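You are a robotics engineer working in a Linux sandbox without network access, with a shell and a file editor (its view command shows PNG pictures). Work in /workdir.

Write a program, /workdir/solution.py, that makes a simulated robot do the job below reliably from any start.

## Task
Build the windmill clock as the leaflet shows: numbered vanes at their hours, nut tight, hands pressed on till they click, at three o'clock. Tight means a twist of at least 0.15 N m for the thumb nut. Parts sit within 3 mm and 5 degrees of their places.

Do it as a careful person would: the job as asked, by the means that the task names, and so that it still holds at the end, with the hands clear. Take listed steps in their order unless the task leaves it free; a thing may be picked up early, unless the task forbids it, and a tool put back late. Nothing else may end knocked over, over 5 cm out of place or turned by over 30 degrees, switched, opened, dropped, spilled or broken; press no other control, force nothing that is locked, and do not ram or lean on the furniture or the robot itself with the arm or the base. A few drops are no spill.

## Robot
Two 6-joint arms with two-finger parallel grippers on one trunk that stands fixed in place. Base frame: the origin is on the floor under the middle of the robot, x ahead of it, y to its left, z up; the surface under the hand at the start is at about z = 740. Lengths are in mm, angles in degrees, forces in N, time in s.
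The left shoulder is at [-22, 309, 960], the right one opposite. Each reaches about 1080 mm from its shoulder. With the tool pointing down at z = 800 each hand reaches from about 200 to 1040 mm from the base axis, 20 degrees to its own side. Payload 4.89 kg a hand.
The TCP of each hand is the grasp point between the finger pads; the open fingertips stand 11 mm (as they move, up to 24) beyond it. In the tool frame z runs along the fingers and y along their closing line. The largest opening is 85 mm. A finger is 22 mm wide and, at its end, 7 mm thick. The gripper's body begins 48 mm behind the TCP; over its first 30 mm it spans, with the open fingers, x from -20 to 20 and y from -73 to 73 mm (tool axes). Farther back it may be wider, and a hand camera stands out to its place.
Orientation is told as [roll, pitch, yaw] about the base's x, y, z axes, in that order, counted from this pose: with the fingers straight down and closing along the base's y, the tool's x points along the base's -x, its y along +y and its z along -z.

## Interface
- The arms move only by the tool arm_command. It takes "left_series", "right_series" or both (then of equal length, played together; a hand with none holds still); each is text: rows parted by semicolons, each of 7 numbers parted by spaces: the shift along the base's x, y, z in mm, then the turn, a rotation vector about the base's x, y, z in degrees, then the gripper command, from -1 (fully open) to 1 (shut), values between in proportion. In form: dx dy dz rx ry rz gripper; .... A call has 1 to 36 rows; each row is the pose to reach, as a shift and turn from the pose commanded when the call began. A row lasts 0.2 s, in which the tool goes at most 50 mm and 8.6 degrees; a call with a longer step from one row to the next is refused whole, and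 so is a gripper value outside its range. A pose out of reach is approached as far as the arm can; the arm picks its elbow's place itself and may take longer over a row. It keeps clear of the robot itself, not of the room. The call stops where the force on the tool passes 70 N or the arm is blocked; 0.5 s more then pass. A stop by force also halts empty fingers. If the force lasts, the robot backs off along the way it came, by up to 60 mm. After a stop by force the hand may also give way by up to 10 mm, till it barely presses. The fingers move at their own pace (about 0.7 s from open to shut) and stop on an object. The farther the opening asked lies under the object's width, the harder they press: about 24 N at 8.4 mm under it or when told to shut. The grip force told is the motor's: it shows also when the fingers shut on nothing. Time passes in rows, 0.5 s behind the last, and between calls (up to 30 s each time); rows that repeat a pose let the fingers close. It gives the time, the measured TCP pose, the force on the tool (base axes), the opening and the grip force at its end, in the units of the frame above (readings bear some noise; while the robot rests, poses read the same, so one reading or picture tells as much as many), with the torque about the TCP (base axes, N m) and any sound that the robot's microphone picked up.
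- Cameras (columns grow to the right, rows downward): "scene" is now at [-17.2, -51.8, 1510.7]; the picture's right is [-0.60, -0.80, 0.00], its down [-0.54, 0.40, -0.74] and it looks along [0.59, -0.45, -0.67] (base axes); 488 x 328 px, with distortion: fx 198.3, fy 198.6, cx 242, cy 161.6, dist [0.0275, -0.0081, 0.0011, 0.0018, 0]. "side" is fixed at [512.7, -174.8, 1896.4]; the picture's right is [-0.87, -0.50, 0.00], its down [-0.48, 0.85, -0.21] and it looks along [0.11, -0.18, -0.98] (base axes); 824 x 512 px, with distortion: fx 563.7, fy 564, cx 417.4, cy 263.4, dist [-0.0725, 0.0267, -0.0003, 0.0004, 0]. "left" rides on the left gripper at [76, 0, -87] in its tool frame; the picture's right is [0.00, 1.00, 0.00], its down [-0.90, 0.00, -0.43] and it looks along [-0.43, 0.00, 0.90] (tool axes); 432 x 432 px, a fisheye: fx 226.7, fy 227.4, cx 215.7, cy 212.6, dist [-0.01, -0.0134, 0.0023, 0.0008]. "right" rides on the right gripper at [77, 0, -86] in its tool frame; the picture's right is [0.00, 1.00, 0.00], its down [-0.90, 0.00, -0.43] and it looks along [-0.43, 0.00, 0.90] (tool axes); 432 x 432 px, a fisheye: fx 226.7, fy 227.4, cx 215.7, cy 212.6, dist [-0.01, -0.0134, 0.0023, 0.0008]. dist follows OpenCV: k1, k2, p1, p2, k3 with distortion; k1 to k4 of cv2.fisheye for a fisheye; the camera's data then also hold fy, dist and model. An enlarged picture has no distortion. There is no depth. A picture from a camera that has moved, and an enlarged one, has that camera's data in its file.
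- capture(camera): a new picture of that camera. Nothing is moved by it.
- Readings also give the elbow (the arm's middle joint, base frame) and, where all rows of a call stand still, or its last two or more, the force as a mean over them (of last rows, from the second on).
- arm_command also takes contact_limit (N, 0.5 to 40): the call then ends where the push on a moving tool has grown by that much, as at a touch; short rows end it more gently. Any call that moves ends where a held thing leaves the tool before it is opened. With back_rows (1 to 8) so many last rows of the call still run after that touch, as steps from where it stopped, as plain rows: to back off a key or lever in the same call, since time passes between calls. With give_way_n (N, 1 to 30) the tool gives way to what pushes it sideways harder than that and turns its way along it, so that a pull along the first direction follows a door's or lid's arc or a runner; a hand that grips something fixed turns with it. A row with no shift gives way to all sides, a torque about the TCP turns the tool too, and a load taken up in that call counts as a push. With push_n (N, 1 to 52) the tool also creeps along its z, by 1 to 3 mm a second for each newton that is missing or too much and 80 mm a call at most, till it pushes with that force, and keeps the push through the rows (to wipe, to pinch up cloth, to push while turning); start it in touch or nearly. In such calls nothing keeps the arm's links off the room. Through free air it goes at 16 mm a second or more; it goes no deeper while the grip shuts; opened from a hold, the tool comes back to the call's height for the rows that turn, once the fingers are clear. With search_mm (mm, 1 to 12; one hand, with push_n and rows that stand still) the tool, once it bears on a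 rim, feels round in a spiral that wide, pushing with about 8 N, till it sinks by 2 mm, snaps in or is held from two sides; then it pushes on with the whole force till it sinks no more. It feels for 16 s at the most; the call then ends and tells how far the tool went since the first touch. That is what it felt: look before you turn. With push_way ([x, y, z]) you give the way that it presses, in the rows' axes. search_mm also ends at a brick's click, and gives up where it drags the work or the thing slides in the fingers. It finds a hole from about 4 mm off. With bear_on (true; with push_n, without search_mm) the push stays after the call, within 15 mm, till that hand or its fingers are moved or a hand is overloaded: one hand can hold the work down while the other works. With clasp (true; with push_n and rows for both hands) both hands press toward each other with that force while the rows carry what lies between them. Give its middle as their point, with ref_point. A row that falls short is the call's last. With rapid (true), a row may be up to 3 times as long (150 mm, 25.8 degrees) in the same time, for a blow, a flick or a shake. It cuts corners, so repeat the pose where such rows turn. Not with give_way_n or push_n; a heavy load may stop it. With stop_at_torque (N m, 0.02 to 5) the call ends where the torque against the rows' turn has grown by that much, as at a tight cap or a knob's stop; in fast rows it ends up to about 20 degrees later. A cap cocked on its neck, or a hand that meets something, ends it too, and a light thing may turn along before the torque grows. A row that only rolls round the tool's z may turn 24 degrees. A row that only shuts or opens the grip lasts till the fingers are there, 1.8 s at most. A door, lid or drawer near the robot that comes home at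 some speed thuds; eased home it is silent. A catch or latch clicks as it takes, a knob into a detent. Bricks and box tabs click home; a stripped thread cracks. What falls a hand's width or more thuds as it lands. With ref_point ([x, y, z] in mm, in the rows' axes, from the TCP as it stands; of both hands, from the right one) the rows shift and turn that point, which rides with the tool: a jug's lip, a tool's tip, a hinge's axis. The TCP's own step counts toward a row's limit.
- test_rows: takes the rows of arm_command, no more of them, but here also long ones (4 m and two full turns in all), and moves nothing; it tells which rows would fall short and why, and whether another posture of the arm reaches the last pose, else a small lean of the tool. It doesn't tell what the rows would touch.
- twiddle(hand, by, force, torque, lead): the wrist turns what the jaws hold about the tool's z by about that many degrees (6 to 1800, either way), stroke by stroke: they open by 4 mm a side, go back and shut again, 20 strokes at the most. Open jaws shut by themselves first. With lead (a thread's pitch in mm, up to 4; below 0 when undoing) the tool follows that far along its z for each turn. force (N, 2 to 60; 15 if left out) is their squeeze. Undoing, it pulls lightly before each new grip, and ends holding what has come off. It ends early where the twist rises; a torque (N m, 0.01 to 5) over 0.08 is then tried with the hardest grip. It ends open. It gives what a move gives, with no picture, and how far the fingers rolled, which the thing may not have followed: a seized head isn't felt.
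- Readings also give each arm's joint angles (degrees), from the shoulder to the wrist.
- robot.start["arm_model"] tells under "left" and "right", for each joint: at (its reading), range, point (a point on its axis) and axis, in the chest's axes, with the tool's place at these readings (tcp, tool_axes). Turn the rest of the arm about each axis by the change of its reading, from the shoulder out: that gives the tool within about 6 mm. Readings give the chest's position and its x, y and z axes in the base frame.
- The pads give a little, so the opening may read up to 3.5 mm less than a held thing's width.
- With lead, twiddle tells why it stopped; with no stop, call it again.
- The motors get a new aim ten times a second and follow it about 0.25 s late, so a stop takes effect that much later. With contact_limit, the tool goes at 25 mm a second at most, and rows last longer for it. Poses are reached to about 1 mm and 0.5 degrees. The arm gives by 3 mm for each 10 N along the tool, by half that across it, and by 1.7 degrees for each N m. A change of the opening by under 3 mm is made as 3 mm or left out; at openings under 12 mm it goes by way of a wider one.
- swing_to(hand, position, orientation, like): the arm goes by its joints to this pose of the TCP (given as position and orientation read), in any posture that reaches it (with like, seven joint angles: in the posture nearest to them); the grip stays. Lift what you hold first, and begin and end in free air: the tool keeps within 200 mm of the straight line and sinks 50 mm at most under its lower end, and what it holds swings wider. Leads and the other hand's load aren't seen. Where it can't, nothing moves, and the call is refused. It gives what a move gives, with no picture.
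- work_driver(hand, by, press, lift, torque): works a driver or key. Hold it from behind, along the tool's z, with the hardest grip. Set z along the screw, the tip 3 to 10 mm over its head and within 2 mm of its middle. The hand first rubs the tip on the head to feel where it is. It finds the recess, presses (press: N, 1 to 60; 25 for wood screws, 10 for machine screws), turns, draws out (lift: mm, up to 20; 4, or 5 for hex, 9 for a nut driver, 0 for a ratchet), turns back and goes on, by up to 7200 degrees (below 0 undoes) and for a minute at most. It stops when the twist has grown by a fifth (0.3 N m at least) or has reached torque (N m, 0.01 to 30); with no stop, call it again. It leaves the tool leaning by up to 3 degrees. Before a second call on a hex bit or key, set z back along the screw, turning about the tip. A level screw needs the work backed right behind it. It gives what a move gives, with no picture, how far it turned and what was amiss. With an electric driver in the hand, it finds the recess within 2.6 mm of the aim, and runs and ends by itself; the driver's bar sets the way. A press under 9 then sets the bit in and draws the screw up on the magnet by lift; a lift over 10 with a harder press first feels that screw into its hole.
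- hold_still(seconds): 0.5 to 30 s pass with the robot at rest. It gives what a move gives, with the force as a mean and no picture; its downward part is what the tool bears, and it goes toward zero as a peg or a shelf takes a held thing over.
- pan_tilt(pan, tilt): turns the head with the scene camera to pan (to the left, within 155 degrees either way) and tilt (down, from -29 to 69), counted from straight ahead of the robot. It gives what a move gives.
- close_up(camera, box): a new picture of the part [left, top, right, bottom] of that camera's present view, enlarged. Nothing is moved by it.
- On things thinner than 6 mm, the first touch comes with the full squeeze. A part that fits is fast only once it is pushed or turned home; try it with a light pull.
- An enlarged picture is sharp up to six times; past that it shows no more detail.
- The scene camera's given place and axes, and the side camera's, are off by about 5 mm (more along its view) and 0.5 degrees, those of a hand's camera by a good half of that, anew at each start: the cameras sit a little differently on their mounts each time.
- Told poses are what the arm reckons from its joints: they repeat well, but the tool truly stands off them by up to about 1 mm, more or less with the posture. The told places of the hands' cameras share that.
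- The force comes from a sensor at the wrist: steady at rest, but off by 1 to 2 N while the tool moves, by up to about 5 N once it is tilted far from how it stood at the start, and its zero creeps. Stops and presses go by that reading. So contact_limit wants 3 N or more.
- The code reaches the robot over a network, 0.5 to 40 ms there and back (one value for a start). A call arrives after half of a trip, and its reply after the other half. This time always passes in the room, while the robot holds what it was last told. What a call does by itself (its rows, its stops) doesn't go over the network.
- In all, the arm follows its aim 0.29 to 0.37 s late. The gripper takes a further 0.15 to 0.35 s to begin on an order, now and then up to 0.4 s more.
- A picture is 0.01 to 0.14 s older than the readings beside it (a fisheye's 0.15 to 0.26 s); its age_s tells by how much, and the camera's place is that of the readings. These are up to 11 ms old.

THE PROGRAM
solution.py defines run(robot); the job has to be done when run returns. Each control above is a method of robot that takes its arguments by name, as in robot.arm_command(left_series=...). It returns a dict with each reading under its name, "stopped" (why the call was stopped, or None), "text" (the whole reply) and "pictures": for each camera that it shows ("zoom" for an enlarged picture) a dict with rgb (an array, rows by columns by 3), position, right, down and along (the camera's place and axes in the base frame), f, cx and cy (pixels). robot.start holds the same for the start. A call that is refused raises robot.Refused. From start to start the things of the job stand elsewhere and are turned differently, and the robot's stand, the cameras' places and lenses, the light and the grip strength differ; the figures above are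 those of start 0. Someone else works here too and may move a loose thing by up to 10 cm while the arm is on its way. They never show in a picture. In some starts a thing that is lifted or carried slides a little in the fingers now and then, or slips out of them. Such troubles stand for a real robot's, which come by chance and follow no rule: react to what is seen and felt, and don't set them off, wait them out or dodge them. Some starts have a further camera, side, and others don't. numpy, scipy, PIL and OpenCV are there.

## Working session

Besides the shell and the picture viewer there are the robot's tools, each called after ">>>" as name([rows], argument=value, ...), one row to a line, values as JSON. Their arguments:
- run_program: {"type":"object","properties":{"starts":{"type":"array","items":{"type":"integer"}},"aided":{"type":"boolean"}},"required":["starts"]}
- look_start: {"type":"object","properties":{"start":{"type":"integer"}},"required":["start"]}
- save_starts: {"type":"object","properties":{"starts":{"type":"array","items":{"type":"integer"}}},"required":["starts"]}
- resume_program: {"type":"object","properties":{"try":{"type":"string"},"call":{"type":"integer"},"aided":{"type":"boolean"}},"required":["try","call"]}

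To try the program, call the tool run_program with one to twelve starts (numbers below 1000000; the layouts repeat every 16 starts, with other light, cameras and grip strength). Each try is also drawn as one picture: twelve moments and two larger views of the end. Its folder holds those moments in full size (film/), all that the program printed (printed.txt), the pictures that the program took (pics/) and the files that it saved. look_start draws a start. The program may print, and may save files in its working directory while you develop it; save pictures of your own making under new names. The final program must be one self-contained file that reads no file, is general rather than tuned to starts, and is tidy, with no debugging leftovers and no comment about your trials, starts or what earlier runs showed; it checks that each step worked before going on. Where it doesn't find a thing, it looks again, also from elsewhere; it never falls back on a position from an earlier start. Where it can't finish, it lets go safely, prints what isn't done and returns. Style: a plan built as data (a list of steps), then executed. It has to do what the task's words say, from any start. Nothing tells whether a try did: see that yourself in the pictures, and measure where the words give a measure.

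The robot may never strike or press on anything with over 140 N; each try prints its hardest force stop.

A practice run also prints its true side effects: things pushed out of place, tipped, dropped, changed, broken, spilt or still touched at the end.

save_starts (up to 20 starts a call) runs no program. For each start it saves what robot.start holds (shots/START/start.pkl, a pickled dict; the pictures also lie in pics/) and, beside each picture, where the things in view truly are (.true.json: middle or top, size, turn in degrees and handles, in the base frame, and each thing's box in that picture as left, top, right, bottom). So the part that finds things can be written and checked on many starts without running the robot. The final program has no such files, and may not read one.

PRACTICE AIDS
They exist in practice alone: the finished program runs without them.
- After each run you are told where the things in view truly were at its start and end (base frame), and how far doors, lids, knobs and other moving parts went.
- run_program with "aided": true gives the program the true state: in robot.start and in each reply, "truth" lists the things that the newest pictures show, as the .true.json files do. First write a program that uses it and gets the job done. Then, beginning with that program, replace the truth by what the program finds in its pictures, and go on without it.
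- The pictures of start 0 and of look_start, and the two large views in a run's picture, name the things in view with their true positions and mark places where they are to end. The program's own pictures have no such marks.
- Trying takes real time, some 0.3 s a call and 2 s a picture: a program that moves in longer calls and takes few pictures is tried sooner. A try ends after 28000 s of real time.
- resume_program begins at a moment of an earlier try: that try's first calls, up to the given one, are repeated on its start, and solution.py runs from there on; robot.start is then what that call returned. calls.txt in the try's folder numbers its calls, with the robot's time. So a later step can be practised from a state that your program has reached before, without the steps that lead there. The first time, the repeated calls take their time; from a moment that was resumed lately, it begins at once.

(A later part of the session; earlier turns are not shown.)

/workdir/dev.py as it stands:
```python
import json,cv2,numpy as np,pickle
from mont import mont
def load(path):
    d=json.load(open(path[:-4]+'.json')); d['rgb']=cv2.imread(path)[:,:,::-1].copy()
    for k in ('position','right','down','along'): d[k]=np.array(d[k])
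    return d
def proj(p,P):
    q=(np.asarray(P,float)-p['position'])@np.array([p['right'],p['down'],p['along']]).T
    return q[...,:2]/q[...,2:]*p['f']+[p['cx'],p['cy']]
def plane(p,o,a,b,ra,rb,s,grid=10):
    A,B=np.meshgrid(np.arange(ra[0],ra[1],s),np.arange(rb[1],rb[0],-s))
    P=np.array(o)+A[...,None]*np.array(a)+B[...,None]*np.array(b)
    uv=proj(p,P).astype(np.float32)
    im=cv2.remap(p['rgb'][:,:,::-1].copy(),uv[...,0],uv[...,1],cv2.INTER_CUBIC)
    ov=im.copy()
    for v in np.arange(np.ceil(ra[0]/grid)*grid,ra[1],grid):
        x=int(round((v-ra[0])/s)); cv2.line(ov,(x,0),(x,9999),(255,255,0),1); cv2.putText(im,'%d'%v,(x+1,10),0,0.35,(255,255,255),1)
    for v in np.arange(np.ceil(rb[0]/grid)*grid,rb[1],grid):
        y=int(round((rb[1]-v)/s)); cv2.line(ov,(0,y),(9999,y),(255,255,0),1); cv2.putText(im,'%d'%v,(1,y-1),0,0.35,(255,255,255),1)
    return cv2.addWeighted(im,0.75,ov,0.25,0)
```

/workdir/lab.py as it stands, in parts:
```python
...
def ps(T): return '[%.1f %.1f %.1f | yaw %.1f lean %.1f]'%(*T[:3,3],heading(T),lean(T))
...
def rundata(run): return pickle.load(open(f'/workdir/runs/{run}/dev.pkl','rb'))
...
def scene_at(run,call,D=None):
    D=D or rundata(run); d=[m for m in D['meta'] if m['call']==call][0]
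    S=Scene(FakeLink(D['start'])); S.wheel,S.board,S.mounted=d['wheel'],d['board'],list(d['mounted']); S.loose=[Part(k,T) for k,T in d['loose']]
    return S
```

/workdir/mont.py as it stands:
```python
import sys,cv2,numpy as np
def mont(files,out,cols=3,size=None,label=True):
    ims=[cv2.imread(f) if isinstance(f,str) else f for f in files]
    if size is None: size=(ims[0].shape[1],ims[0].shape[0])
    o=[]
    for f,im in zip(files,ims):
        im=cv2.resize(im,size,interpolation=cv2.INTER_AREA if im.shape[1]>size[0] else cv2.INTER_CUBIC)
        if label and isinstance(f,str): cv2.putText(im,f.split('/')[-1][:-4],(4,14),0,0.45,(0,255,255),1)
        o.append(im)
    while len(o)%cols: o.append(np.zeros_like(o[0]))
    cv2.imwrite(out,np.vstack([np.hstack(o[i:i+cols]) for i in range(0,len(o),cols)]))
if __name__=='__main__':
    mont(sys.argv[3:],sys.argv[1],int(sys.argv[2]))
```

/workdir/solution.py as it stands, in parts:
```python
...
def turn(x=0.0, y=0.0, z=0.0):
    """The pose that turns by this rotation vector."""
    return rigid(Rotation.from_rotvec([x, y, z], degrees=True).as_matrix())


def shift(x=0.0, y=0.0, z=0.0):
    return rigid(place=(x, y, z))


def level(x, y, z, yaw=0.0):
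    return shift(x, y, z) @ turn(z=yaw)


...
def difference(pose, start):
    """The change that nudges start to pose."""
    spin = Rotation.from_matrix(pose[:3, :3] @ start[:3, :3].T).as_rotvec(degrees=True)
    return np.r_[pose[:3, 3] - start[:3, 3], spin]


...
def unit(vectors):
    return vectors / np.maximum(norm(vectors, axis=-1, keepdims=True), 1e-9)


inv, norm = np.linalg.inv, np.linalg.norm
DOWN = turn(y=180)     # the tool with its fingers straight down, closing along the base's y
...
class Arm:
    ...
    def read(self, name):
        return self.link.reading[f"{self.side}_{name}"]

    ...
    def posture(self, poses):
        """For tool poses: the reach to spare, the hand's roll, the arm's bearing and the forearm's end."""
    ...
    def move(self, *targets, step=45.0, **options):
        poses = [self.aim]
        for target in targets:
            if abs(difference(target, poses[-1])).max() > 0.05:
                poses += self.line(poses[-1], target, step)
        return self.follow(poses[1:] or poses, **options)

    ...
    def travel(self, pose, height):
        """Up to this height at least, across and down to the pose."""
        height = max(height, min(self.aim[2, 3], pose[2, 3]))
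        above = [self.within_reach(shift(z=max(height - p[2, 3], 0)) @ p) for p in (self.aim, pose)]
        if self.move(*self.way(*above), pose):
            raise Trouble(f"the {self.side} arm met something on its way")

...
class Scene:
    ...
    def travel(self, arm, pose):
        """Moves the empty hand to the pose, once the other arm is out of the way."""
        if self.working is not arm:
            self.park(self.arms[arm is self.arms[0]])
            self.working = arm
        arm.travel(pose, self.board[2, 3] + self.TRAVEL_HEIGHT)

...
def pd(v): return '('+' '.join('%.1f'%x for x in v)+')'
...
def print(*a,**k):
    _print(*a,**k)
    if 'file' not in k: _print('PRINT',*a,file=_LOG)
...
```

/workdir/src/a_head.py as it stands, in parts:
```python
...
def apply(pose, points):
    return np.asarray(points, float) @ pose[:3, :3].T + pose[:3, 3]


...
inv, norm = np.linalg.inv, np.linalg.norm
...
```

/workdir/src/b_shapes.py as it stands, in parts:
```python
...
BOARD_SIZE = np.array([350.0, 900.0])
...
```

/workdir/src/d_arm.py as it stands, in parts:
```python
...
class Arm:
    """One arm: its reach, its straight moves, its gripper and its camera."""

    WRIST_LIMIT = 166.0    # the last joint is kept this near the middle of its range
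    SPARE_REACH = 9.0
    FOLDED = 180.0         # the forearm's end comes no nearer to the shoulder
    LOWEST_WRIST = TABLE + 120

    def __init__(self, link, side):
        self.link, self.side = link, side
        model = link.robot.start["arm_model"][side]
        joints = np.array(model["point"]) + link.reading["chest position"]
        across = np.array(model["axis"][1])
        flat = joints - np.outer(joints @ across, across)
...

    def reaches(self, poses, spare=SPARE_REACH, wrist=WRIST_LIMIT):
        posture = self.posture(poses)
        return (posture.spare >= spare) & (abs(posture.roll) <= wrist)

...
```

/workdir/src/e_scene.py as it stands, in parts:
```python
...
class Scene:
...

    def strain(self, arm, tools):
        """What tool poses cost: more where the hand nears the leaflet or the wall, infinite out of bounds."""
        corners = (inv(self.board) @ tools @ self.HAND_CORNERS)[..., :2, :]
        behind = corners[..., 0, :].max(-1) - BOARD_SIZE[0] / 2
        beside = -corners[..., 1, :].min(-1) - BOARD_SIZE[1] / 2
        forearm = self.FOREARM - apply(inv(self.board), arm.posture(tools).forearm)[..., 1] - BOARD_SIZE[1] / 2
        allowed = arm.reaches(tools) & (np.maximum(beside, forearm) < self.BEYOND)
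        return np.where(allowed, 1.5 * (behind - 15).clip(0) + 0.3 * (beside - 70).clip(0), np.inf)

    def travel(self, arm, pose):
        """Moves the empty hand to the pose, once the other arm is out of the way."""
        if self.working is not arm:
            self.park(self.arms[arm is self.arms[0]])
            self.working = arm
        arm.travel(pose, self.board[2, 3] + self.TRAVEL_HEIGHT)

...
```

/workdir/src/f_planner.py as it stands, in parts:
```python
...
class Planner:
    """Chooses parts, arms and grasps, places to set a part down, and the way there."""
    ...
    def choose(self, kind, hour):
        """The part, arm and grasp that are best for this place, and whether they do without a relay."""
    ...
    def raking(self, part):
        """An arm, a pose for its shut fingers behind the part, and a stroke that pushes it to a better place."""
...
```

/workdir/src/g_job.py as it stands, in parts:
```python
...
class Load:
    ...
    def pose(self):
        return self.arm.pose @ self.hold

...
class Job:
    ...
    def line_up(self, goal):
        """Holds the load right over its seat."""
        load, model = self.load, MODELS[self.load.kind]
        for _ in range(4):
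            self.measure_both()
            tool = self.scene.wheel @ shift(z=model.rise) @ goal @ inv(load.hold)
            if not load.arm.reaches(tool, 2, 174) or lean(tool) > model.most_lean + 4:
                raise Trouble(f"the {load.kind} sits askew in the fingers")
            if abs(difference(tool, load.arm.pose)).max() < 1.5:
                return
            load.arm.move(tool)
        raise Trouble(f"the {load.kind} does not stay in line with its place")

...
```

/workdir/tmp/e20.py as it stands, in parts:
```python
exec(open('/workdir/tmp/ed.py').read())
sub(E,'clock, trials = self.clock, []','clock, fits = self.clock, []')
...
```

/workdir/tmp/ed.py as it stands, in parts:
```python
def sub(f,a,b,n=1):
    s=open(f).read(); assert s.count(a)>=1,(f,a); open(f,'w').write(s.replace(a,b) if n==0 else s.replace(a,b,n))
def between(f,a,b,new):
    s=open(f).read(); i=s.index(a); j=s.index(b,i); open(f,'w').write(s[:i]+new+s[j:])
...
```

```bash
cd /workdir; for r in 052_start272 052_start320 052_start304; do echo == $r; tmp/lg.sh $r 12 13 220 | grep -v is_seated | head -40; done; cat tmp/lg.sh; sed -n 1,200p exp/dev.py
```

```text
== 052_start272
STEP 12 set vane (plain at 11) call 204
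  == choose None
  == examine ('plain', '[1025.4 -179.4 744.8 | yaw -44.5 lean 16.4]', (0.8), '(-0.4 1.1 -1.5 -1.8 -2.1 -1.1)')
  == choose None
  == raking ('right', '[1073.7 -238.8 766.6 | yaw 44.9 lean 42.0]', '(-88.2 88.6 0.0)')
#210 t341/556 arm_ r rake<approach  (1010.0 -211.6 903.7) (12.8 -22.1 7.4) w 0.0 F (-0.1 0.8 0.9) Mz -0.02  
#211 t346/563 arm_ r rake<approach  (1059.7 -252.7 789.6) (-0.1 42.0 -134.7) w 0.0 F (-0.5 0.2 1.8) Mz 0.0  
#212 t349/566 arm_ r rake<approach {'contact_limit': 5} (1073.1 -237.9 766.9) (-0.1 42.0 -135.2) w 0.0 F (0.3 1.1 1.4) Mz -0.01  
#213 t355/582 arm_ r rake<approach {'contact_limit': 5} (985.2 -149.4 767.5) (-0.1 42.0 -135.2) w 0.0 F (0.9 0.2 1.3) Mz 0.08  
#214 t356/585 arm_ r rake<approach  (968.8 -166.2 793.6) (-0.1 42.0 -135.2) w 0.0 F (0.1 1.2 0.6) Mz -0.05  
  == survey (((19.574306079549682), (350.0), 0), [('plain', '[974.2 -78.3 740.0 | yaw -62.6 lean 0.0]', (0.88)), ('nut', '[309.9 -716.0 749.4 | yaw -47.5 lean 10.4]', (0.88)), ('minute hand', '[400.6 -793.3 749.0 | yaw -
  == choose (('plain', 11), '[974.2 -78.3 740.0 | yaw -62.6 lean 0.0]', 'left', '[-20.2 0.0 25.2 | yaw -0.0 lean 48.0]', 58.9, 31, 47, np.False_)
  == find_wheel [651.0 -461.2 749.0 | yaw -44.7 lean 0.0]
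   text: left hand out of reach, approached as far as the arm can: row 9 (row 9: the arm would meet the other arm; short by 5.0 mm and 7.0 degrees)
  == calibrate ('[650.4 -458.9 749.0 | yaw -45.0 lean 0.0]', '(-0.3 0.9 -2.3 -0.2 -0.1 0.2)', 'left', 'datum -0.6')
#241 t408/670 arm_ l approach<take  (830.7 -169.6 877.0) (-42.3 8.4 38.3) w 47.3 F (0.0 0.1 -0.9) Mz -0.08  
#242 t411/674 arm_ l approach<take  (949.5 -29.8 796.0) (0.0 48.1 117.1) w 47.3 F (0.1 0.8 -0.4) Mz -0.14  
  == examine ('plain', '[974.2 -77.0 740.0 | yaw -62.8 lean 0.0]', (0.75), '(0.1 1.3 -0.0 0.0 0.0 -0.2)')
#245 t414/679 arm_ l take<bring  (956.3 -42.9 782.2) (-0.1 48.1 117.1) w 47.3 F (-0.1 0.6 -0.7) Mz -0.1  
#246 t416/681 arm_ l take<bring {'contact_limit': 7} (964.8 -58.5 766.2) (0.1 48.0 117.2) w 47.3 F (0.0 1.1 -0.7) Mz -0.15  
#247 t417/683 arm_ l set_opening<take  (964.8 -58.5 766.1) (0.1 48.0 117.2) w 29.6 F (-0.0 1.0 -0.7) Mz -0.12  
  == free_spot [806.2 -277.0 749.0 | yaw -75.1 lean 0.0]
#248 t421/688 arm_ l carry<set_down  (800.8 -256.5 792.9) (0.0 48.1 104.8) w 29.6 F (0.3 0.9 -1.0) Mz -0.14  
#249 t423/695 arm_ l set_down<bring {'contact_limit': 4} (801.0 -256.6 775.3) (0.0 48.2 104.8) w 29.6 F (0.6 0.6 0.1) Mz -0.14  STOP  10 (left hand): 
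#250 t425/698 arm_ l set_opening<let_go  (800.9 -256.6 775.3) (0.0 48.2 104.8) w 39.1 F (0.6 0.6 -0.5) Mz -0.14  
#251 t426/700 arm_ l let_go<set_down  (792.3 -224.3 804.8) (0.0 48.2 104.8) w 39.1 F (0.4 0.3 -0.9) Mz -0.14  
  == choose (('plain', 11), '[806.2 -277.0 749.0 | yaw -75.1 lean 0.0]', 'right', '[15.0 0.0 23.7 | yaw 180.0 lean 0.0]', 0.0, 40, 56, np.True_)
#253 t434/710 arm_ r approach<take  (809.7 -290.4 817.6) (0.0 0.2 -75.1) w 56.0 F (1.0 0.2 0.8) Mz -0.02  
  == examine None
  == survey (((-6.000000000000034), (240.00000000000003), 0), [('plain', '[763.2 -242.8 749.0 | yaw -74.7 lean 0.0]', (0.95)), ('nut', '[309.9 -716.0 749.4 | yaw -47.5 lean 10.4]', (0.88)), ('minute hand', '[400.6 -793.3
  == choose (('plain', 11), '[763.2 -242.8 749.0 | yaw -74.7 lean 0.0]', 'right', '[15.0 0.0 23.7 | yaw 180.0 lean 0.0]', 0.0, 40, 56, np.True_)
#262 t457/755 arm_ r approach<take  (766.7 -256.1 818.0) (-0.2 0.1 -74.8) w 56.0 F (0.6 0.5 0.9) Mz 0.01  
  == examine ('plain', '[762.6 -242.1 749.0 | yaw -74.8 lean 0.0]', (0.86), '(-0.6 0.7 -0.0 0.0 0.0 -0.1)')
#265 t459/758 arm_ r take<bring  (765.8 -255.5 797.2) (-0.2 0.1 -74.8) w 56.0 F (0.4 0.4 0.7) Mz 0.01  
#266 t461/760 arm_ r take<bring {'contact_limit': 7} (766.4 -255.9 773.4) (-0.3 0.1 -74.8) w 56.0 F (0.5 0.3 1.1) Mz 0.02  
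#267 t464/765 arm_ r set_opening<take  (766.4 -255.9 773.5) (-0.2 0.1 -74.8) w 39.7 F (0.5 0.2 1.0) Mz 0.01  
#268 t467/770 arm_ r carry<bring  (752.9 -485.6 810.6) (-0.3 0.2 -15.2) w 39.7 F (0.1 0.4 0.0) Mz 0.0  
     fit measure_load 264 0.77 [737.3 -482.5 786.0 | yaw -16.1 lean 0.1] (-1.9 -0.9 -0.0 0.0 0.0 -1.0)
     fit track_wheel 4338 0.66 [649.6 -460.1 749.0 | yaw -45.0 lean 0.0] (-0.8 -1.2 -0.0 -0.0 -0.0 0.0)
#271 t470/779 arm_ r settle<set_vane {'contact_limit': 9} (754.0 -485.7 793.3) (-0.5 0.1 -14.1) w 39.7 F (-0.1 0.4 4.4) Mz 0.0  
== 052_start320
STEP 12 set vane (plain at 11) call 191
  == choose None
  == examine ('plain', '[1024.4 -177.0 747.3 | yaw -44.3 lean 15.3]', (0.81), '(0.3 0.6 1.8 3.5 0.5 -0.5)')
  == choose (('plain', 11), '[1024.4 -177.0 747.3 | yaw -44.3 lean 15.3]', 'right', '[-56.8 -3.3 25.7 | yaw -13.0 lean 49.1]', 104.9, 21, 33, np.False_)
  == choose (('plain', 11), '[1024.4 -177.0 747.3 | yaw -44.3 lean 15.3]', 'right', '[-56.8 -3.3 25.7 | yaw -13.0 lean 49.1]', 104.9, 21, 33, np.False_)
#195 t304/517 arm_ r approach<take  (967.3 -159.7 902.1) (-23.7 -15.4 20.3) w 33.6 F (1.0 -0.4 1.9) Mz 0.0  
#196 t308/521 arm_ r approach<take  (964.3 -111.4 805.8) (4.4 46.7 138.9) w 33.6 F (2.1 -0.6 3.0) Mz -0.08  
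  == examine ('plain', '[1024.9 -177.3 744.5 | yaw -44.3 lean 17.6]', (0.89), '(0.5 -0.3 -2.8 -4.3 -1.4 -0.1)')
  == choose None
  == examine ('plain', '[1024.6 -176.9 745.3 | yaw -44.2 lean 15.6]', (0.81), '(-0.3 0.4 0.8 2.6 -0.1 0.1)')
  == choose None
  == raking ('right', '[1075.8 -234.9 767.2 | yaw 30.1 lean 36.0]', '(-88.5 88.3 0.0)')
#203 t322/538 arm_ r rake<approach  (1060.5 -243.9 793.1) (-0.3 36.0 -150.4) w 0.0 F (-1.5 1.2 1.8) Mz -0.17  
#204 t325/540 arm_ r rake<approach {'contact_limit': 5} (1075.9 -235.0 768.3) (-0.3 35.9 -150.4) w 0.0 F (-1.1 1.0 1.7) Mz -0.15  
#205 t331/555 arm_ r rake<approach {'contact_limit': 5} (987.8 -146.9 768.9) (-0.3 36.0 -150.4) w 0.0 F (-0.8 1.0 1.4) Mz -0.11  
#206 t332/556 arm_ r rake<approach  (969.5 -157.1 797.0) (-0.3 36.0 -150.4) w 0.0 F (-0.9 1.3 0.8) Mz -0.16  
  == survey (((20.005392795529666), (350.0), 0), [('plain', '[969.6 -80.6 740.0 | yaw -61.0 lean 0.0]', (0.92)), ('minute hand', '[400.0 -790.6 749.0 | yaw -177.1 lean 0.0]', (0.9)), ('nut', '[309.8 -712.6 749.0 | yaw -4
  == choose (('plain', 11), '[969.6 -80.6 740.0 | yaw -61.0 lean 0.0]', 'left', '[-56.8 0.0 25.7 | yaw -0.0 lean 48.0]', 67.9, 21, 37, np.False_)
  == find_wheel [653.0 -461.4 749.0 | yaw -45.1 lean 0.0]
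   text: left hand out of reach, approached as far as the arm can: row 9 (row 9: the arm would meet the other arm; short by 2.0 mm and 3.0 degrees)
  == calibrate ('[651.5 -459.5 749.0 | yaw -45.3 lean 0.0]', '(0.4 -0.1 0.8 -0.2 0.1 0.2)', 'left', 'datum -1.2')
#233 t383/642 arm_ l approach<take  (815.2 -151.4 877.1) (-42.3 7.4 38.2) w 37.1 F (3.5 -2.4 0.1) Mz -0.2  
#234 t386/646 arm_ l approach<take  (925.8 -1.6 796.6) (-0.1 47.9 118.8) w 37.1 F (2.9 -1.9 0.3) Mz -0.19  
  == examine ('plain', '[970.9 -81.3 740.0 | yaw -61.1 lean 0.0]', (0.79), '(1.3 -0.6 -0.0 0.0 0.0 -0.1)')
#237 t389/651 arm_ l take<bring  (935.0 -15.5 782.5) (-0.1 47.8 118.8) w 37.1 F (2.3 -2.0 0.1) Mz -0.14  
#238 t391/653 arm_ l take<bring {'contact_limit': 7} (943.6 -31.1 766.4) (-0.1 47.9 118.8) w 37.1 F (2.9 -1.9 -0.2) Mz -0.19  
#239 t392/655 arm_ l set_opening<take  (943.6 -31.1 766.4) (-0.1 47.9 118.8) w 18.9 F (3.2 -2.1 0.0) Mz -0.19  
  == free_spot [819.0 -260.5 749.0 | yaw -74.9 lean 0.0]
#240 t396/660 arm_ l carry<set_down  (804.3 -204.9 792.7) (0.0 47.7 104.9) w 18.9 F (2.3 -1.5 0.0) Mz -0.2  
#241 t398/665 arm_ l set_down<bring {'contact_limit': 4} (804.6 -205.1 775.1) (0.0 47.7 104.9) w 18.9 F (2.4 -2.2 0.6) Mz -0.17  STOP  10 (left hand): 
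#242 t399/669 arm_ l set_opening<let_go  (804.5 -205.1 775.1) (0.0 47.7 104.9) w 28.5 F (2.1 -2.1 0.5) Mz -0.16  
#243 t401/670 arm_ l let_go<set_down  (795.5 -173.2 805.5) (-0.1 47.8 104.9) w 28.5 F (2.7 -1.8 0.3) Mz -0.25  
  == choose (('plain', 11), '[819.0 -260.5 749.0 | yaw -74.9 lean 0.0]', 'right', '[15.0 0.0 23.7 | yaw 180.0 lean 0.0]', 0.0, 40, 56, np.True_)
#245 t408/677 arm_ r approach<take  (823.2 -274.9 818.3) (-0.1 -0.3 -74.9) w 56.3 F (0.3 -0.5 0.1) Mz 0.02  
  == examine ('plain', '[818.0 -260.5 749.0 | yaw -75.1 lean 0.0]', (0.88), '(-1.0 0.0 -0.0 -0.0 -0.0 -0.2)')
#248 t411/680 arm_ r take<bring  (821.8 -275.0 797.6) (-0.1 -0.3 -74.9) w 56.3 F (0.5 -0.3 0.2) Mz 0.03  
#249 t412/683 arm_ r take<bring {'contact_limit': 7} (821.9 -274.9 773.7) (-0.1 -0.3 -74.9) w 56.3 F (0.2 0.0 0.3) Mz 0.04  
#250 t414/688 arm_ r set_opening<take  (822.0 -274.9 773.9) (-0.1 -0.3 -75.1) w 40.0 F (0.4 -0.0 0.3) Mz 0.05  
#251 t417/693 arm_ r carry<bring  (754.9 -487.4 811.2) (0.1 -0.4 -15.4) w 39.7 F (0.5 0.3 -0.2) Mz -0.01  
     fit measure_load 264 0.85 [739.1 -483.8 786.1 | yaw -16.2 lean 0.3] (-1.4 -0.3 -0.0 0.0 0.0 -0.8)
== 052_start304
STEP 12 set vane (plain at 11) call 209
  == choose None
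  == examine ('plain', '[1027.4 -177.7 744.3 | yaw -44.7 lean 17.4]', (0.77), '(0.9 1.3 -1.3 -1.0 -1.1 -0.7)')
  == choose None
PRINT set vane (plain at 11): the plain lies out of reach
  == find_wheel [651.8 -459.2 749.0 | yaw -45.1 lean 0.0]
     fit track_wheel 4338 0.74 [651.5 -459.5 749.0 | yaw -45.1 lean 0.0] (-0.4 -0.3 -0.0 -0.0 -0.0 0.0)
  == amiss []
STEP 12 set vane (plain at 11) call 228
  == survey (((19.89289616994582), (350.0), 0), [('minute hand', '[401.3 -792.2 749.0 | yaw -177.5 lean 0.0]', (0.87)), ('nut', '[311.5 -713.6 749.0 | yaw -20.1 lean 0.0]', (0.85)), ('plain', '[1027.1 -178.9 745.4 | yaw 
  == choose None
  == examine ('plain', '[1027.1 -178.3 745.2 | yaw -44.3 lean 17.5]', (0.83), '(0.0 0.6 -0.2 -0.7 0.1 -0.3)')
  == choose None
  == raking ('right', '[1078.1 -236.2 766.5 | yaw -15.1 lean 42.0]', '(-88.2 88.6 0.0)')
#238 t368/660 arm_ r rake<approach  (1036.1 -228.1 894.5) (-33.0 9.7 94.4) w 0.0 F (-0.1 -0.4 0.3) Mz 0.02  
#239 t371/664 arm_ r rake<approach  (1058.7 -231.2 790.1) (-0.1 42.1 164.7) w 0.0 F (-0.6 -0.4 0.5) Mz 0.06  
#240 t374/667 arm_ r rake<approach {'contact_limit': 5} (1077.4 -236.1 768.1) (-0.1 42.0 164.7) w 0.0 F (-1.0 -0.3 0.5) Mz 0.05  
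#241 t376/676 arm_ r rake<approach {'contact_limit': 5} (1053.5 -211.4 769.6) (-0.1 42.1 164.7) w 0.0 F (-0.4 -0.1 1.2) Mz 0.03  STOP  9 (right hand): 
#242 t377/677 arm_ r rake<approach  (1031.1 -205.8 794.0) (-0.2 42.1 164.7) w 0.0 F (-0.8 -0.4 -0.2) Mz 0.05  
  == survey (((19.862336690046266), (350.0), 0), [('minute hand', '[401.3 -792.2 749.0 | yaw -177.5 lean 0.0]', (0.87)), ('nut', '[311.5 -713.6 749.0 | yaw -20.1 lean 0.0]', (0.85)), ('hour hand', '[418.1 -721.5 749.0 | 
  == choose None
  == examine ('plain', '[1017.5 -152.5 743.1 | yaw -53.7 lean 12.4]', (0.88), '(0.2 0.8 -0.6 -0.7 -0.1 -0.4)')
  == choose None
  == raking ('right', '[1067.5 -214.2 766.5 | yaw 44.9 lean 42.0]', '(-88.2 88.6 0.0)')
#253 t404/724 arm_ r rake<approach  (1053.7 -229.4 790.3) (0.0 42.0 -135.1) w 0.0 F (0.0 -2.3 -0.7) Mz 0.13  
#254 t406/727 arm_ r rake<approach {'contact_limit': 5} (1067.6 -215.0 767.6) (0.0 42.0 -135.1) w 0.0 F (-0.4 -2.3 -0.6) Mz 0.12  
#255 t412/740 arm_ r rake<approach {'contact_limit': 5} (979.4 -126.4 768.3) (0.0 42.0 -135.1) w 0.0 F (0.0 -2.7 0.9) Mz 0.11  
#256 t413/741 arm_ r rake<approach  (962.7 -142.5 793.9) (0.0 42.0 -135.1) w 0.0 F (0.1 -1.6 -0.6) Mz 0.08  
  == survey (((12.446269172613972), (350.0), 0), [('plain', '[946.9 -67.1 739.9 | yaw -50.1 lean 0.0]', (0.93)), ('minute hand', '[401.3 -792.2 749.0 | yaw -177.5 lean 0.0]', (0.87)), ('nut', '[311.5 -713.6 749.0 | yaw -
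  == choose (('plain', 11), '[946.9 -67.1 739.9 | yaw -50.1 lean 0.0]', 'right', '[-20.2 0.0 25.2 | yaw -0.0 lean 48.0]', 58.9, 31, 47, np.False_)
#263 t433/778 arm_ r approach<take  (898.3 -71.8 933.5) (-26.9 29.3 86.5) w 47.2 F (-1.7 1.3 0.7) Mz 0.04  
#264 t435/781 arm_ r approach<take  (913.0 -26.4 796.5) (0.1 48.0 130.1) w 47.2 F (-0.9 0.9 0.6) Mz 0.04  
  == examine ('plain', '[946.7 -66.9 739.0 | yaw -50.1 lean 1.2]', (0.81), '(-0.2 0.2 -0.9 -0.3 -1.2 -0.0)')
#267 t437/784 arm_ r take<bring  (921.0 -38.5 780.8) (-1.0 49.1 129.1) w 47.2 F (-1.4 1.3 0.2) Mz 0.03  
#268 t439/786 arm_ r take<bring {'contact_limit': 7} (933.2 -52.0 764.8) (-1.1 49.1 129.1) w 47.2 F (-1.3 1.1 0.7) Mz 0.04  
#269 t440/787 arm_ r set_opening<take  (933.2 -52.0 764.9) (-1.1 49.1 129.1) w 30.5 F (-1.4 1.0 0.5) Mz 0.05  
  == free_spot [821.6 -232.8 749.0 | yaw 44.9 lean 0.0]
#270 t445/794 arm_ r carry<set_down  (870.8 -149.7 853.8) (-0.1 -32.9 -2.5) w 30.5 F (-0.5 0.2 0.8) Mz 0.0  
#271 t449/800 arm_ r carry<set_down  (808.2 -247.9 793.0) (-0.2 48.1 -135.3) w 30.5 F (0.3 -2.1 -0.5) Mz 0.15  
#272 t452/805 arm_ r set_down<bring {'contact_limit': 4} (808.1 -248.0 774.1) (-0.2 48.2 -135.3) w 30.5 F (0.5 -2.2 -0.3) Mz 0.16  STOP  10 (right hand): 
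#!/bin/bash
# lg.sh run from to
sed -n "/^STEP $2 /,/^STEP $3 /p" runs/$1/log.txt | grep -v "pic \|fit track_board\|view<\|park<" | sed 's/np.float64//g; s/stopped in row//; s/; the commanded.*//; s/the force on the tool changed by as much as was asked//; s/ cpu .*//' | cut -c1-${4:-200}


# ======================= development harness (not part of the solution)
import time as _time, pickle as _pickle, traceback as _tb, sys as _sys, json as _json, os as _os
_LOG=open('log.txt','w',buffering=1); _META=[]; _STATES={}; _T0=_time.time()
def ps(T): return '[%.1f %.1f %.1f | yaw %.1f lean %.1f]'%(*T[:3,3],heading(T),lean(T))
def pd(v): return '('+' '.join('%.1f'%x for x in v)+')'
def log(*a): print(*a,file=_LOG)
class Spy:
    def __init__(s, robot, n=0):
        s._r=robot; s.start=robot.start; s.Refused=robot.Refused; s.last=robot.start; s.n=n
    def __getattr__(s, name):
        f=getattr(s._r,name)
        def call(**kw):
            fr=_sys._getframe(1); names=[]
            while fr and len(names)<40: names.append(fr.f_code.co_name); fr=fr.f_back
            tag='<'.join([n for n in names if n not in ('call','follow','move','picture','<lambda>','<listcomp>','wrapper','travel','<genexpr>')][:2])
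            try: r=f(**kw)
            except s.Refused as e: log('REFUSED',name,tag,e); raise
            s.n+=1
            if name in ('close_up','capture'):
                d=dict(list(r['pictures'].values())[0]); d.pop('rgb'); c=kw['camera']; d.update(cam=c,tag=tag,box=kw.get('box'),call=s.n)
                if c in ('left','right'):
                    spin=Rotation.from_euler('xyz',s.last[c+'_orientation'],degrees=True).as_matrix()
                    d['datum']=[a.camera.datum for a in _JOB.scene.arms if a.side==c][0]
                    d.update(tool=d['datum']@rigid(spin,s.last[c+'_position'])@DOWN,width=s.last[c+'_width'])
                    d['mount']=[a.camera.mount for a in _JOB.scene.arms if a.side==c][0]
                    d.update(wheel=_JOB.scene.wheel,board=_JOB.scene.board,mounted=list(_JOB.scene.mounted),loose=[(p.kind,p.pose) for p in _JOB.scene.loose],
                             load=_JOB.load and (_JOB.load.kind,_JOB.load.hold))
                _META.append(d); log('#%d'%s.n,'pic',c,tag)
            else:
                s.last=r; h=kw.get('hand') or ('left' if 'left_series' in kw else 'right' if 'right_series' in kw else (_JOB.scene.working.side if _JOB.scene.working else 'right'))
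                opts={k:v for k,v in kw.items() if not k.endswith('series') and k!='hand'}
                if name!='hold_still' or r.get('heard') or r['stopped'] or 'nut' in tag or 'press' in tag:
                    log('#%d'%s.n,'t%.0f/%.0f'%(r['t'],_time.time()-_T0),name[:4],h[0],tag,opts or '',pd(r[h+'_position']),pd(r[h+'_orientation']),'w',r[h+'_width'],'F',pd(r.get(h+'_mean force',r[h+'_wrist_force'])),'Mz',r[h+'_torque'][2],
                        r.get('heard') or '',('STOP '+r['stopped'][:150]) if r['stopped'] else '')
                extra=[l for l in r['text'].split('\n') if 'out of reach' in l or not any(l.startswith(k) for k in ('left','right','t:','chest','head','heard','stopped'))]
                if extra and any(extra): log('   text:',' / '.join(extra)[:500])
            return r
        return call
_fit=fit
def fit(shape,guess,pictures,slack,reach,others=Shape(),calibrate=False):
    m=_fit(shape,guess,pictures,slack,reach,others,calibrate); who=_sys._getframe(1).f_code.co_name
    if who=='<genexpr>': who=_sys._getframe(2).f_code.co_name
    if who in ('measure_load','track_wheel','is_seated','track_board'): log('     fit',who,len(shape.points),'%.2f'%m.score,ps(m.pose),pd(difference(m.pose,guess)))
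    return m
def _wrap(cls,name,show):
    f=getattr(cls,name)
    def wrapper(self,*a,**k):
        t=_time.process_time(); r=f(self,*a,**k); log('  ==',name,show(self,a,r),'cpu %.1f'%(_time.process_time()-t)); return r
    setattr(cls,name,wrapper)
_wrap(Scene,'survey',lambda s,a,r:(a,[(p.kind,ps(p.pose),round(p.score,2)) for p in s.loose]))
_wrap(Scene,'examine',lambda s,a,r:r and (r.kind,ps(r.pose),round(r.score,2),pd(difference(r.pose,a[0].pose))))
_wrap(Scene,'calibrate',lambda s,a,r:(ps(s.wheel),pd(difference(a[0].camera.mount,np.eye(4))),a[0].side,'datum %.1f'%a[0].camera.datum[2,3]))
_wrap(Scene,'find_wheel',lambda s,a,r:ps(s.wheel))
_wrap(Planner,'choose',lambda s,a,r:r[2] and (a,ps(r[0].pose),r[1].side,ps(r[2].tool),r[2].cost,r[2].width,r[2].opening,r[3]))
_wrap(Planner,'free_spot',lambda s,a,r:ps(r))
_wrap(Job,'settle',lambda s,a,r:'%.1f'%(s.load.pose[2,3]-(s.scene.wheel@a[0])[2,3]))
_wrap(Job,'point',lambda s,a,r:pd(difference(s.load.pose,s.scene.wheel@a[0])))
def _state(job):
    S=job.scene
    return dict(home=job.home,todo=set(job.todo),fastened=job.fastened,wheel=S.wheel,board=S.board,mounted=list(S.mounted),loose=[(p.kind,p.pose,p.score) for p in S.loose],leads=list(S.leads),working=S.working and S.working.side,
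        arms={a.side:dict(aim=a.aim,opening=a.opening,mount=a.camera.mount,datum=a.camera.datum,calibrated=a.calibrated) for a in S.arms},
        load=job.load and (job.load.arm.side,job.load.kind,job.load.hour,job.load.hold))
def _restore(job,st):
    S=job.scene; A={a.side:a for a in S.arms}
    S.wheel,S.board,S.mounted,S.leads,S.working=st['wheel'],st['board'],st['mounted'],st['leads'],A.get(st['working'])
    job.home=st.get('home',st['wheel'])
    S.loose=[Part(*p) for p in st['loose']]; job.fastened=st.get('fastened',('nut',12) in S.mounted)
    for k,v in st['arms'].items(): a=A[k]; a.aim,a.opening,a.camera.mount,a.calibrated=v['aim'],v['opening'],v['mount'],v['calibrated']; a.camera.datum=v.get('datum',np.eye(4))
    if st['load']: job.load=Load(A[st['load'][0]],*st['load'][1:])
def checkpoint(job,index):
    spy=job.link.robot; _STATES[spy.n]=dict(_state(job),index=index,reading={k:v for k,v in spy.last.items() if k!='pictures'})
    _pickle.dump(dict(states=_STATES,meta=_META,start=spy.start),open('dev.pkl','wb'))
STOP_AT=None; RESUME=None; EXPERIMENT=None
def run(robot):
    global _JOB
    index=0
    if RESUME:
        old=_pickle.load(open('/workdir/runs/%s/dev.pkl'%RESUME[0],'rb')); st=old['states'][RESUME[1]]
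        spy=Spy(robot,RESUME[1]); spy.start=old['start']; job=_JOB=Job(spy); spy.last=job.link.reading=st['reading']; _restore(job,st); index=RESUME[2] if len(RESUME)>2 else st['index']
    else:
        spy=Spy(robot); job=_JOB=Job(spy)
    job.todo=set(range(index,len(PLAN)))
    if RESUME and len(RESUME)==2 and 'todo' in st: job.todo=set(st['todo'])
    class Stop(Exception): pass
    perform=job.perform
    def traced(step):
        nonlocal index
        index=min(job.todo); checkpoint(job,index); log('STEP',index,describe(step),'call',spy.n)
        if step.action==STOP_AT or index==STOP_AT: raise Stop
        try: perform(step)
        except (ValueError,LookupError,ArithmeticError): print('EXC',_tb.format_exc()[-600:]); raise
    job.perform=traced
    try:
        if EXPERIMENT: EXPERIMENT(job)
        else:
            job.work(); index=min(job.todo,default=len(PLAN))
            checkpoint(job,index); log('END',index,'call',spy.n)
            job.withdraw()
    except Stop: pass
    except BaseException: print(_tb.format_exc()[-700:]); log(_tb.format_exc())
    checkpoint(job,index) if spy.n not in _STATES else None
    print('reached step',index,'of',len(PLAN),'calls',spy.n,'t',spy.last['t'],'real',int(_time.time()-_T0))
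_print=print
def print(*a,**k):
    _print(*a,**k)
    if 'file' not in k: _print('PRINT',*a,file=_LOG)
_wrap(Planner,'raking',lambda s,a,r:(r[0].side,ps(r[1]),pd(r[2])))
_wrap(Scene,'amiss',lambda s,a,r:r)
_wrap(Scene,'is_seated',lambda s,a,r:(a[:2],r))
_wrap(Job,'nip_up',lambda s,a,r:r)

_wrap(Planner,'handle',lambda s,a,r:(r[0].side,ps(r[1].tool),ps(a[0])))
```

```bash
cd /workdir; cp -r src tmp/src_bak8; cat mk.sh; cat > tmp/exp_reach.py <<'EOF'
def EXPERIMENT(job):
    arm=job.scene.arms[0]
    for lean_,z in ((42,900),(0,900)):
        base=level(900,-250,z,0)@turn(y=-lean_)@turn(z=90)@DOWN
        d=unit((base[:3,3]-arm.base)*(1,1,0))
        def at(spare):
            s=0
            for _ in range(20): s+=0.9*(arm.length-norm(arm.posture(shift(*d*s)@base).forearm-arm.base)-spare)
            return shift(*d*s)@base
        arm.travel(at(40),1050)
        for spare in (12,9,6,4,3,2,1,0,-2,4,9):
            p=at(spare); st=arm.move(p,step=5,contact_limit=5)
            print(lean_,spare,pd(p[:3,3]),pd(difference(arm.pose,p)),st,arm.read('joint angles'),arm.read('wrist_force'))
            arm.aim=arm.pose
EOF
./mk.sh dev "$(cat tmp/exp_reach.py)"; tail -20 solution.py | head -8
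```

```text
#!/bin/bash
# mk.sh            -> final solution ; mk.sh dev 'python lines' [file] -> with harness
cd /workdir
cat src/[a-g]_*.py > solution.py
if [ "$1" = dev ]; then cat exp/dev.py >> solution.py; [ -n "$3" ] && cat "$3" >> solution.py; echo "$2" >> solution.py; fi
python3 -m py_compile solution.py && wc -l solution.py
1958 solution.py
_wrap(Planner,'raking',lambda s,a,r:(r[0].side,ps(r[1]),pd(r[2])))
_wrap(Scene,'amiss',lambda s,a,r:r)
_wrap(Scene,'is_seated',lambda s,a,r:(a[:2],r))
_wrap(Job,'nip_up',lambda s,a,r:r)

_wrap(Planner,'handle',lambda s,a,r:(r[0].side,ps(r[1].tool),ps(a[0])))
def EXPERIMENT(job):
    arm=job.scene.arms[0]
```

>>> run_program(starts=[0])

```text
start 0: the program ran to its end; ended at 36 s after 24 calls; force stops 0; side effects: none; picture: runs/053_start0/film.png
truly, at the start (base frame, mm): plain vane middle [439.0, -551.0, 753.0], turned -135.0 degrees; plain vane middle [743.0, -247.0, 753.0], turned -135.0 degrees; number three vane middle [902.0, -314.0, 754.0], turned 45.0 degrees; plain vane middle [345.0, -645.0, 753.0], turned -135.0 degrees; plain vane middle [789.0, -201.0, 753.0], turned 45.0 degrees; number six vane middle [392.0, -598.0, 754.0], turned 45.0 degrees; plain vane middle [934.0, -92.0, 753.0], turned 149.0 degrees; plain vane middle [856.0, -360.0, 753.0], turned -135.0 degrees; number nine vane middle [836.0, -154.0, 754.0], turned -135.0 degrees; plain vane middle [949.0, -267.0, 753.0], turned -135.0 degrees; plain vane middle [1027.0, -177.0, 749.0], turned -135.0 degrees; hub cover middle [562.0, -712.0, 757.0], turned 20.0 degrees; thumb nut middle [311.0, -713.0, 754.0], turned 162.0 degrees; hour hand middle [440.0, -744.0, 754.0], turned -45.0 degrees; minute hand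 middle [351.0, -794.0, 754.0], turned 93.0 degrees
truly, at the end (base frame, mm): plain vane middle [439.0, -551.0, 753.0], turned -135.0 degrees; plain vane middle [743.0, -247.0, 753.0], turned -135.0 degrees; number three vane middle [902.0, -314.0, 754.0], turned 45.0 degrees; plain vane middle [345.0, -645.0, 753.0], turned -135.0 degrees; plain vane middle [789.0, -201.0, 753.0], turned 45.0 degrees; number six vane middle [392.0, -598.0, 754.0], turned 45.0 degrees; plain vane middle [934.0, -92.0, 753.0], turned 149.0 degrees; plain vane middle [856.0, -360.0, 753.0], turned -135.0 degrees; number nine vane middle [836.0, -154.0, 754.0], turned -135.0 degrees; plain vane middle [949.0, -267.0, 753.0], turned -135.0 degrees; plain vane middle [1027.0, -177.0, 749.0], turned -135.0 degrees; hub cover middle [562.0, -712.0, 757.0], turned 20.0 degrees; thumb nut middle [311.0, -713.0, 754.0], turned 162.0 degrees; hour hand middle [440.0, -744.0, 754.0], turned -45.0 degrees; minute hand middle [351.0, -794.0, 754.0], turned 93.0 degrees; clock frame middle [663.0, -471.0, 787.0], turned -135.0 degrees
 0.6 -0.1 -0.0 0.1 -0.0) None [4.9, 78.4, 0.0, 16.3, 136.5, 93.2, -86.4] [1.2, 0.5, 0.4]
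42 6 (1091.2 -211.3 900.0) (-0.6 -0.5 -0.3 -0.0 0.1 -0.0) None [4.8, 79.4, 0.0, 14.2, 135.5, 93.2, -86.4] [1.0, 0.3, -0.3]
42 4 (1093.1 -210.9 900.0) (0.2 0.8 0.1 -0.0 0.1 -0.0) None [4.9, 81.3, 0.0, 10.3, 133.4, 93.3, -86.3] [1.0, 0.8, 0.4]
42 3 (1094.1 -210.7 900.0) (0.3 0.0 0.6 -0.3 -0.3 0.0) None [5.0, 81.5, 0.0, 10.1, 133.8, 93.5, -86.5] [1.4, 0.8, 0.3]
42 2 (1095.1 -210.5 900.0) (0.1 -1.1 -0.4 0.4 -0.2 -0.0) None [4.8, 81.7, 0.0, 9.6, 133.5, 92.9, -86.2] [1.2, 1.0, 0.2]
42 1 (1096.0 -210.3 900.0) (-0.2 1.0 0.0 -0.0 0.1 -0.0) None [5.0, 83.6, 0.0, 5.5, 130.9, 93.3, -86.3] [1.5, 0.2, 0.4]
42 0 (1097.0 -210.1 900.0) (-0.1 -0.3 0.2 -0.0 0.1 -0.0) None [4.9, 85.7, 0.0, 1.2, 128.7, 93.2, -86.3] [1.4, 0.6, 0.1]
42 -2 (1099.0 -209.8 900.0) (-1.9 -0.3 0.1 -0.3 -0.4 0.0) None [5.0, 84.5, 0.0, 3.9, 130.7, 93.6, -86.5] [1.1, 0.7, 0.7]
42 4 (1093.1 -210.9 900.0) (2.5 0.4 0.5 0.3 0.4 0.0) None [4.8, 83.5, 0.0, 5.4, 130.5, 93.0, -86.2] [1.4, 0.6, 0.3]
42 9 (1088.3 -211.9 900.0) (0.0 -0.1 -0.4 -0.0 0.0 0.0) None [4.9, 78.2, 0.0, 16.8, 137.0, 93.3, -86.4] [1.5, 0.8, 0.0]
0 12 (936.8 -242.6 900.0) (-0.6 0.1 -0.2 -0.3 -0.0 0.2) None [2.9, 67.5, 0.0, 19.8, 87.2, 90.3, -87.3] [-0.2, -0.1, 0.0]
0 9 (939.8 -241.9 900.0) (-0.1 0.0 0.2 0.2 -0.3 -0.3) None [2.8, 68.4, 0.0, 17.9, 86.6, 89.9, -86.9] [0.3, 0.4, 0.2]
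0 6 (942.8 -241.3 900.0) (0.2 -0.2 -0.2 -0.0 0.3 0.2) None [2.9, 71.4, 0.0, 11.7, 82.8, 90.0, -87.3] [0.2, 0.2, 0.1]
0 4 (944.8 -240.9 900.0) (0.2 0.5 0.3 -0.3 -0.0 0.2) None [3.0, 72.1, 0.0, 10.3, 82.4, 90.3, -87.2] [0.0, 0.4, 0.2]
0 3 (945.8 -240.7 900.0) (0.0 -0.4 -0.4 0.2 -0.4 -0.3) None [2.9, 71.3, 0.0, 12.2, 83.9, 89.9, -86.8] [-0.1, 0.4, -0.2]
0 2 (946.8 -240.5 900.0) (-0.2 0.3 0.4 0.1 0.3 0.2) None [2.9, 75.3, 0.0, 3.7, 78.7, 89.9, -87.3] [0.2, 0.4, 0.1]
0 1 (947.8 -240.3 900.0) (0.1 0.1 0.1 -0.2 0.0 -0.2) None [3.0, 75.8, 0.0, 2.8, 78.5, 90.2, -86.8] [0.3, 0.0, 0.1]
0 0 (948.8 -240.1 900.0) (-0.1 -0.5 0.0 -0.1 0.0 -0.2) None [2.9, 76.3, 0.0, 1.8, 78.1, 90.1, -86.9] [-0.1, 0.1, 0.0]
0 -2 (950.7 -239.7 900.0) (-1.5 0.3 -0.4 0.3 -0.3 0.3) None [2.9, 75.0, 0.0, 4.5, 79.8, 89.8, -87.4] [0.3, 0.3, -0.2]
0 4 (944.8 -240.9 900.0) (1.4 -0.1 -0.3 0.1 0.5 -0.2) None [2.9, 75.7, 0.0, 2.9, 78.1, 89.8, -86.9] [0.1, 0.3, -0.2]
0 9 (939.8 -241.9 900.0) (0.6 0.4 0.5 -0.2 0.1 0.3) None [2.9, 69.5, 0.0, 15.5, 84.9, 90.2, -87.4] [0.5, 0.3, -0.1]
reached step 0 of 22 calls 24 t 36.4 real 33
```

```bash
cd /workdir; cat > tmp/e21.py <<'EOF'
exec(open('/workdir/tmp/ed.py').read())
sub(D,"""    SPARE_REACH = 9.0
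""","""    SPARE_REACH = 9.0      # this much is left over where there is a choice
""")
sub(D,"def reaches(self, poses, spare=SPARE_REACH, wrist=WRIST_LIMIT):","def reaches(self, poses, spare=SPARE_REACH / 3, wrist=WRIST_LIMIT):")
between(E,"    def strain(self","    def travel(self",'''    def strain(self, arm, tools):
        """What tool poses cost: more near the leaflet, the wall or the end of the reach, infinite out of bounds."""
        posture = arm.posture(tools)
        corners = (inv(self.board) @ tools @ self.HAND_CORNERS)[..., :2, :]
        behind = corners[..., 0, :].max(-1) - BOARD_SIZE[0] / 2
        beside = -corners[..., 1, :].min(-1) - BOARD_SIZE[1] / 2
        forearm = self.FOREARM - apply(inv(self.board), posture.forearm)[..., 1] - BOARD_SIZE[1] / 2
        allowed = arm.reaches(tools) & (np.maximum(beside, forearm) < self.BEYOND)
        cost = 1.5 * (behind - 15).clip(0) + 0.3 * (beside - 70).clip(0) + 20 * (arm.SPARE_REACH - posture.spare).clip(0)
        return np.where(allowed, cost, np.inf)

''')
sub(G,"load.arm.reaches(tool, 2, 174)","load.arm.reaches(tool, 1, 174)")
EOF
cat tmp/ed.py; python3 tmp/e21.py; diff -r tmp/src_bak8 src
```

```text
def sub(f,a,b,n=1):
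    s=open(f).read(); assert s.count(a)>=1,(f,a); open(f,'w').write(s.replace(a,b) if n==0 else s.replace(a,b,n))
def between(f,a,b,new):
    s=open(f).read(); i=s.index(a); j=s.index(b,i); open(f,'w').write(s[:i]+new+s[j:])
A,B,C,D,E,F,G=['/workdir/src/'+n+'.py' for n in ('a_head','b_shapes','c_vision','d_arm','e_scene','f_planner','g_job')]
diff -r tmp/src_bak8/d_arm.py src/d_arm.py
12c12
<     SPARE_REACH = 9.0
---
>     SPARE_REACH = 9.0      # this much is left over where there is a choice
61c61
<     def reaches(self, poses, spare=SPARE_REACH, wrist=WRIST_LIMIT):
---
>     def reaches(self, poses, spare=SPARE_REACH / 3, wrist=WRIST_LIMIT):
diff -r tmp/src_bak8/e_scene.py src/e_scene.py
55c55,56
<         """What tool poses cost: more where the hand nears the leaflet or the wall, infinite out of bounds."""
---
>         """What tool poses cost: more near the leaflet, the wall or the end of the reach, infinite out of bounds."""
>         posture = arm.posture(tools)
59c60
<         forearm = self.FOREARM - apply(inv(self.board), arm.posture(tools).forearm)[..., 1] - BOARD_SIZE[1] / 2
---
>         forearm = self.FOREARM - apply(inv(self.board), posture.forearm)[..., 1] - BOARD_SIZE[1] / 2
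61c62,63
<         return np.where(allowed, 1.5 * (behind - 15).clip(0) + 0.3 * (beside - 70).clip(0), np.inf)
---
>         cost = 1.5 * (behind - 15).clip(0) + 0.3 * (beside - 70).clip(0) + 20 * (arm.SPARE_REACH - posture.spare).clip(0)
>         return np.where(allowed, cost, np.inf)
diff -r tmp/src_bak8/g_job.py src/g_job.py
202c202
<             if not load.arm.reaches(tool, 2, 174) or lean(tool) > model.most_lean + 4:
---
>             if not load.arm.reaches(tool, 1, 174) or lean(tool) > model.most_lean + 4:
```

```bash
cd /workdir; cat > tmp/x.py <<'EOF'
from lab import *
import time
for run in ('052_start240','052_start288'):
    D=rundata(run)
    m=[m for m in D['meta'] if any(k=='plain' and T[0,3]>1000 for k,T in m.get('loose',[]))][-1]
    S=scene_at(run,m['call'],D)
    part=[p for p in S.loose if p.kind=='plain' and p.pose[0,3]>1000][0]
    P=Planner(S); p0=part.pose
    for dx in (0,3,6,10,20):
        part.pose=shift(*S.board[:3,0]*dx)@p0
        t0=time.time(); c=P.choose('plain',11)
        if c[2]: print(run,dx,'grasp',ps(c[2].tool),c[2].cost,c[1].posture(part.pose@c[2].tool).spare); continue
        try:
            a,t,s=P.raking(part); print(run,dx,'   rake',a.side,ps(t),s.round(1),a.posture(t).spare.round(1),round(time.time()-t0,1))
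        except Trouble as e: print(run,dx,'   ',e)
EOF
python3 < tmp/x.py
```

```text
052_start240 0    rake right [1075.1 -235.7 766.2 | yaw 44.9 lean 42.0] [-88.3  88.5   0. ] 7.1 0.3
052_start240 3    rake right [1080.4 -235.5 766.2 | yaw -15.1 lean 42.0] [-88.3  88.5   0. ] 6.5 0.2
052_start240 6    rake right [1077.6 -241.8 765.3 | yaw 44.9 lean 48.0] [-24.7  24.8   0. ] 9.1 0.2
052_start240 10    rake right [1080.4 -244.6 765.3 | yaw 44.9 lean 48.0] [-24.7  24.8   0. ] 9.1 0.2
052_start240 20    rake right [1086.7 -252.4 765.3 | yaw 44.9 lean 48.0] [-49.5  49.5   0. ] 3.4 0.2
052_start288 0    rake right [1080.4 -235.9 766.3 | yaw -15.0 lean 42.0] [-88.5  88.3   0. ] 6.8 0.2
052_start288 3    rake right [1077.6 -242.2 765.3 | yaw 45.0 lean 48.0] [-24.8  24.7   0. ] 9.2 0.2
052_start288 6    rake right [1079.7 -244.3 765.3 | yaw 45.0 lean 48.0] [-24.8  24.7   0. ] 9.3 0.2
052_start288 10    rake right [1082.5 -247.1 765.3 | yaw 45.0 lean 48.0] [-24.8  24.7   0. ] 7.2 0.2
052_start288 20     the plain lies out of reach
```

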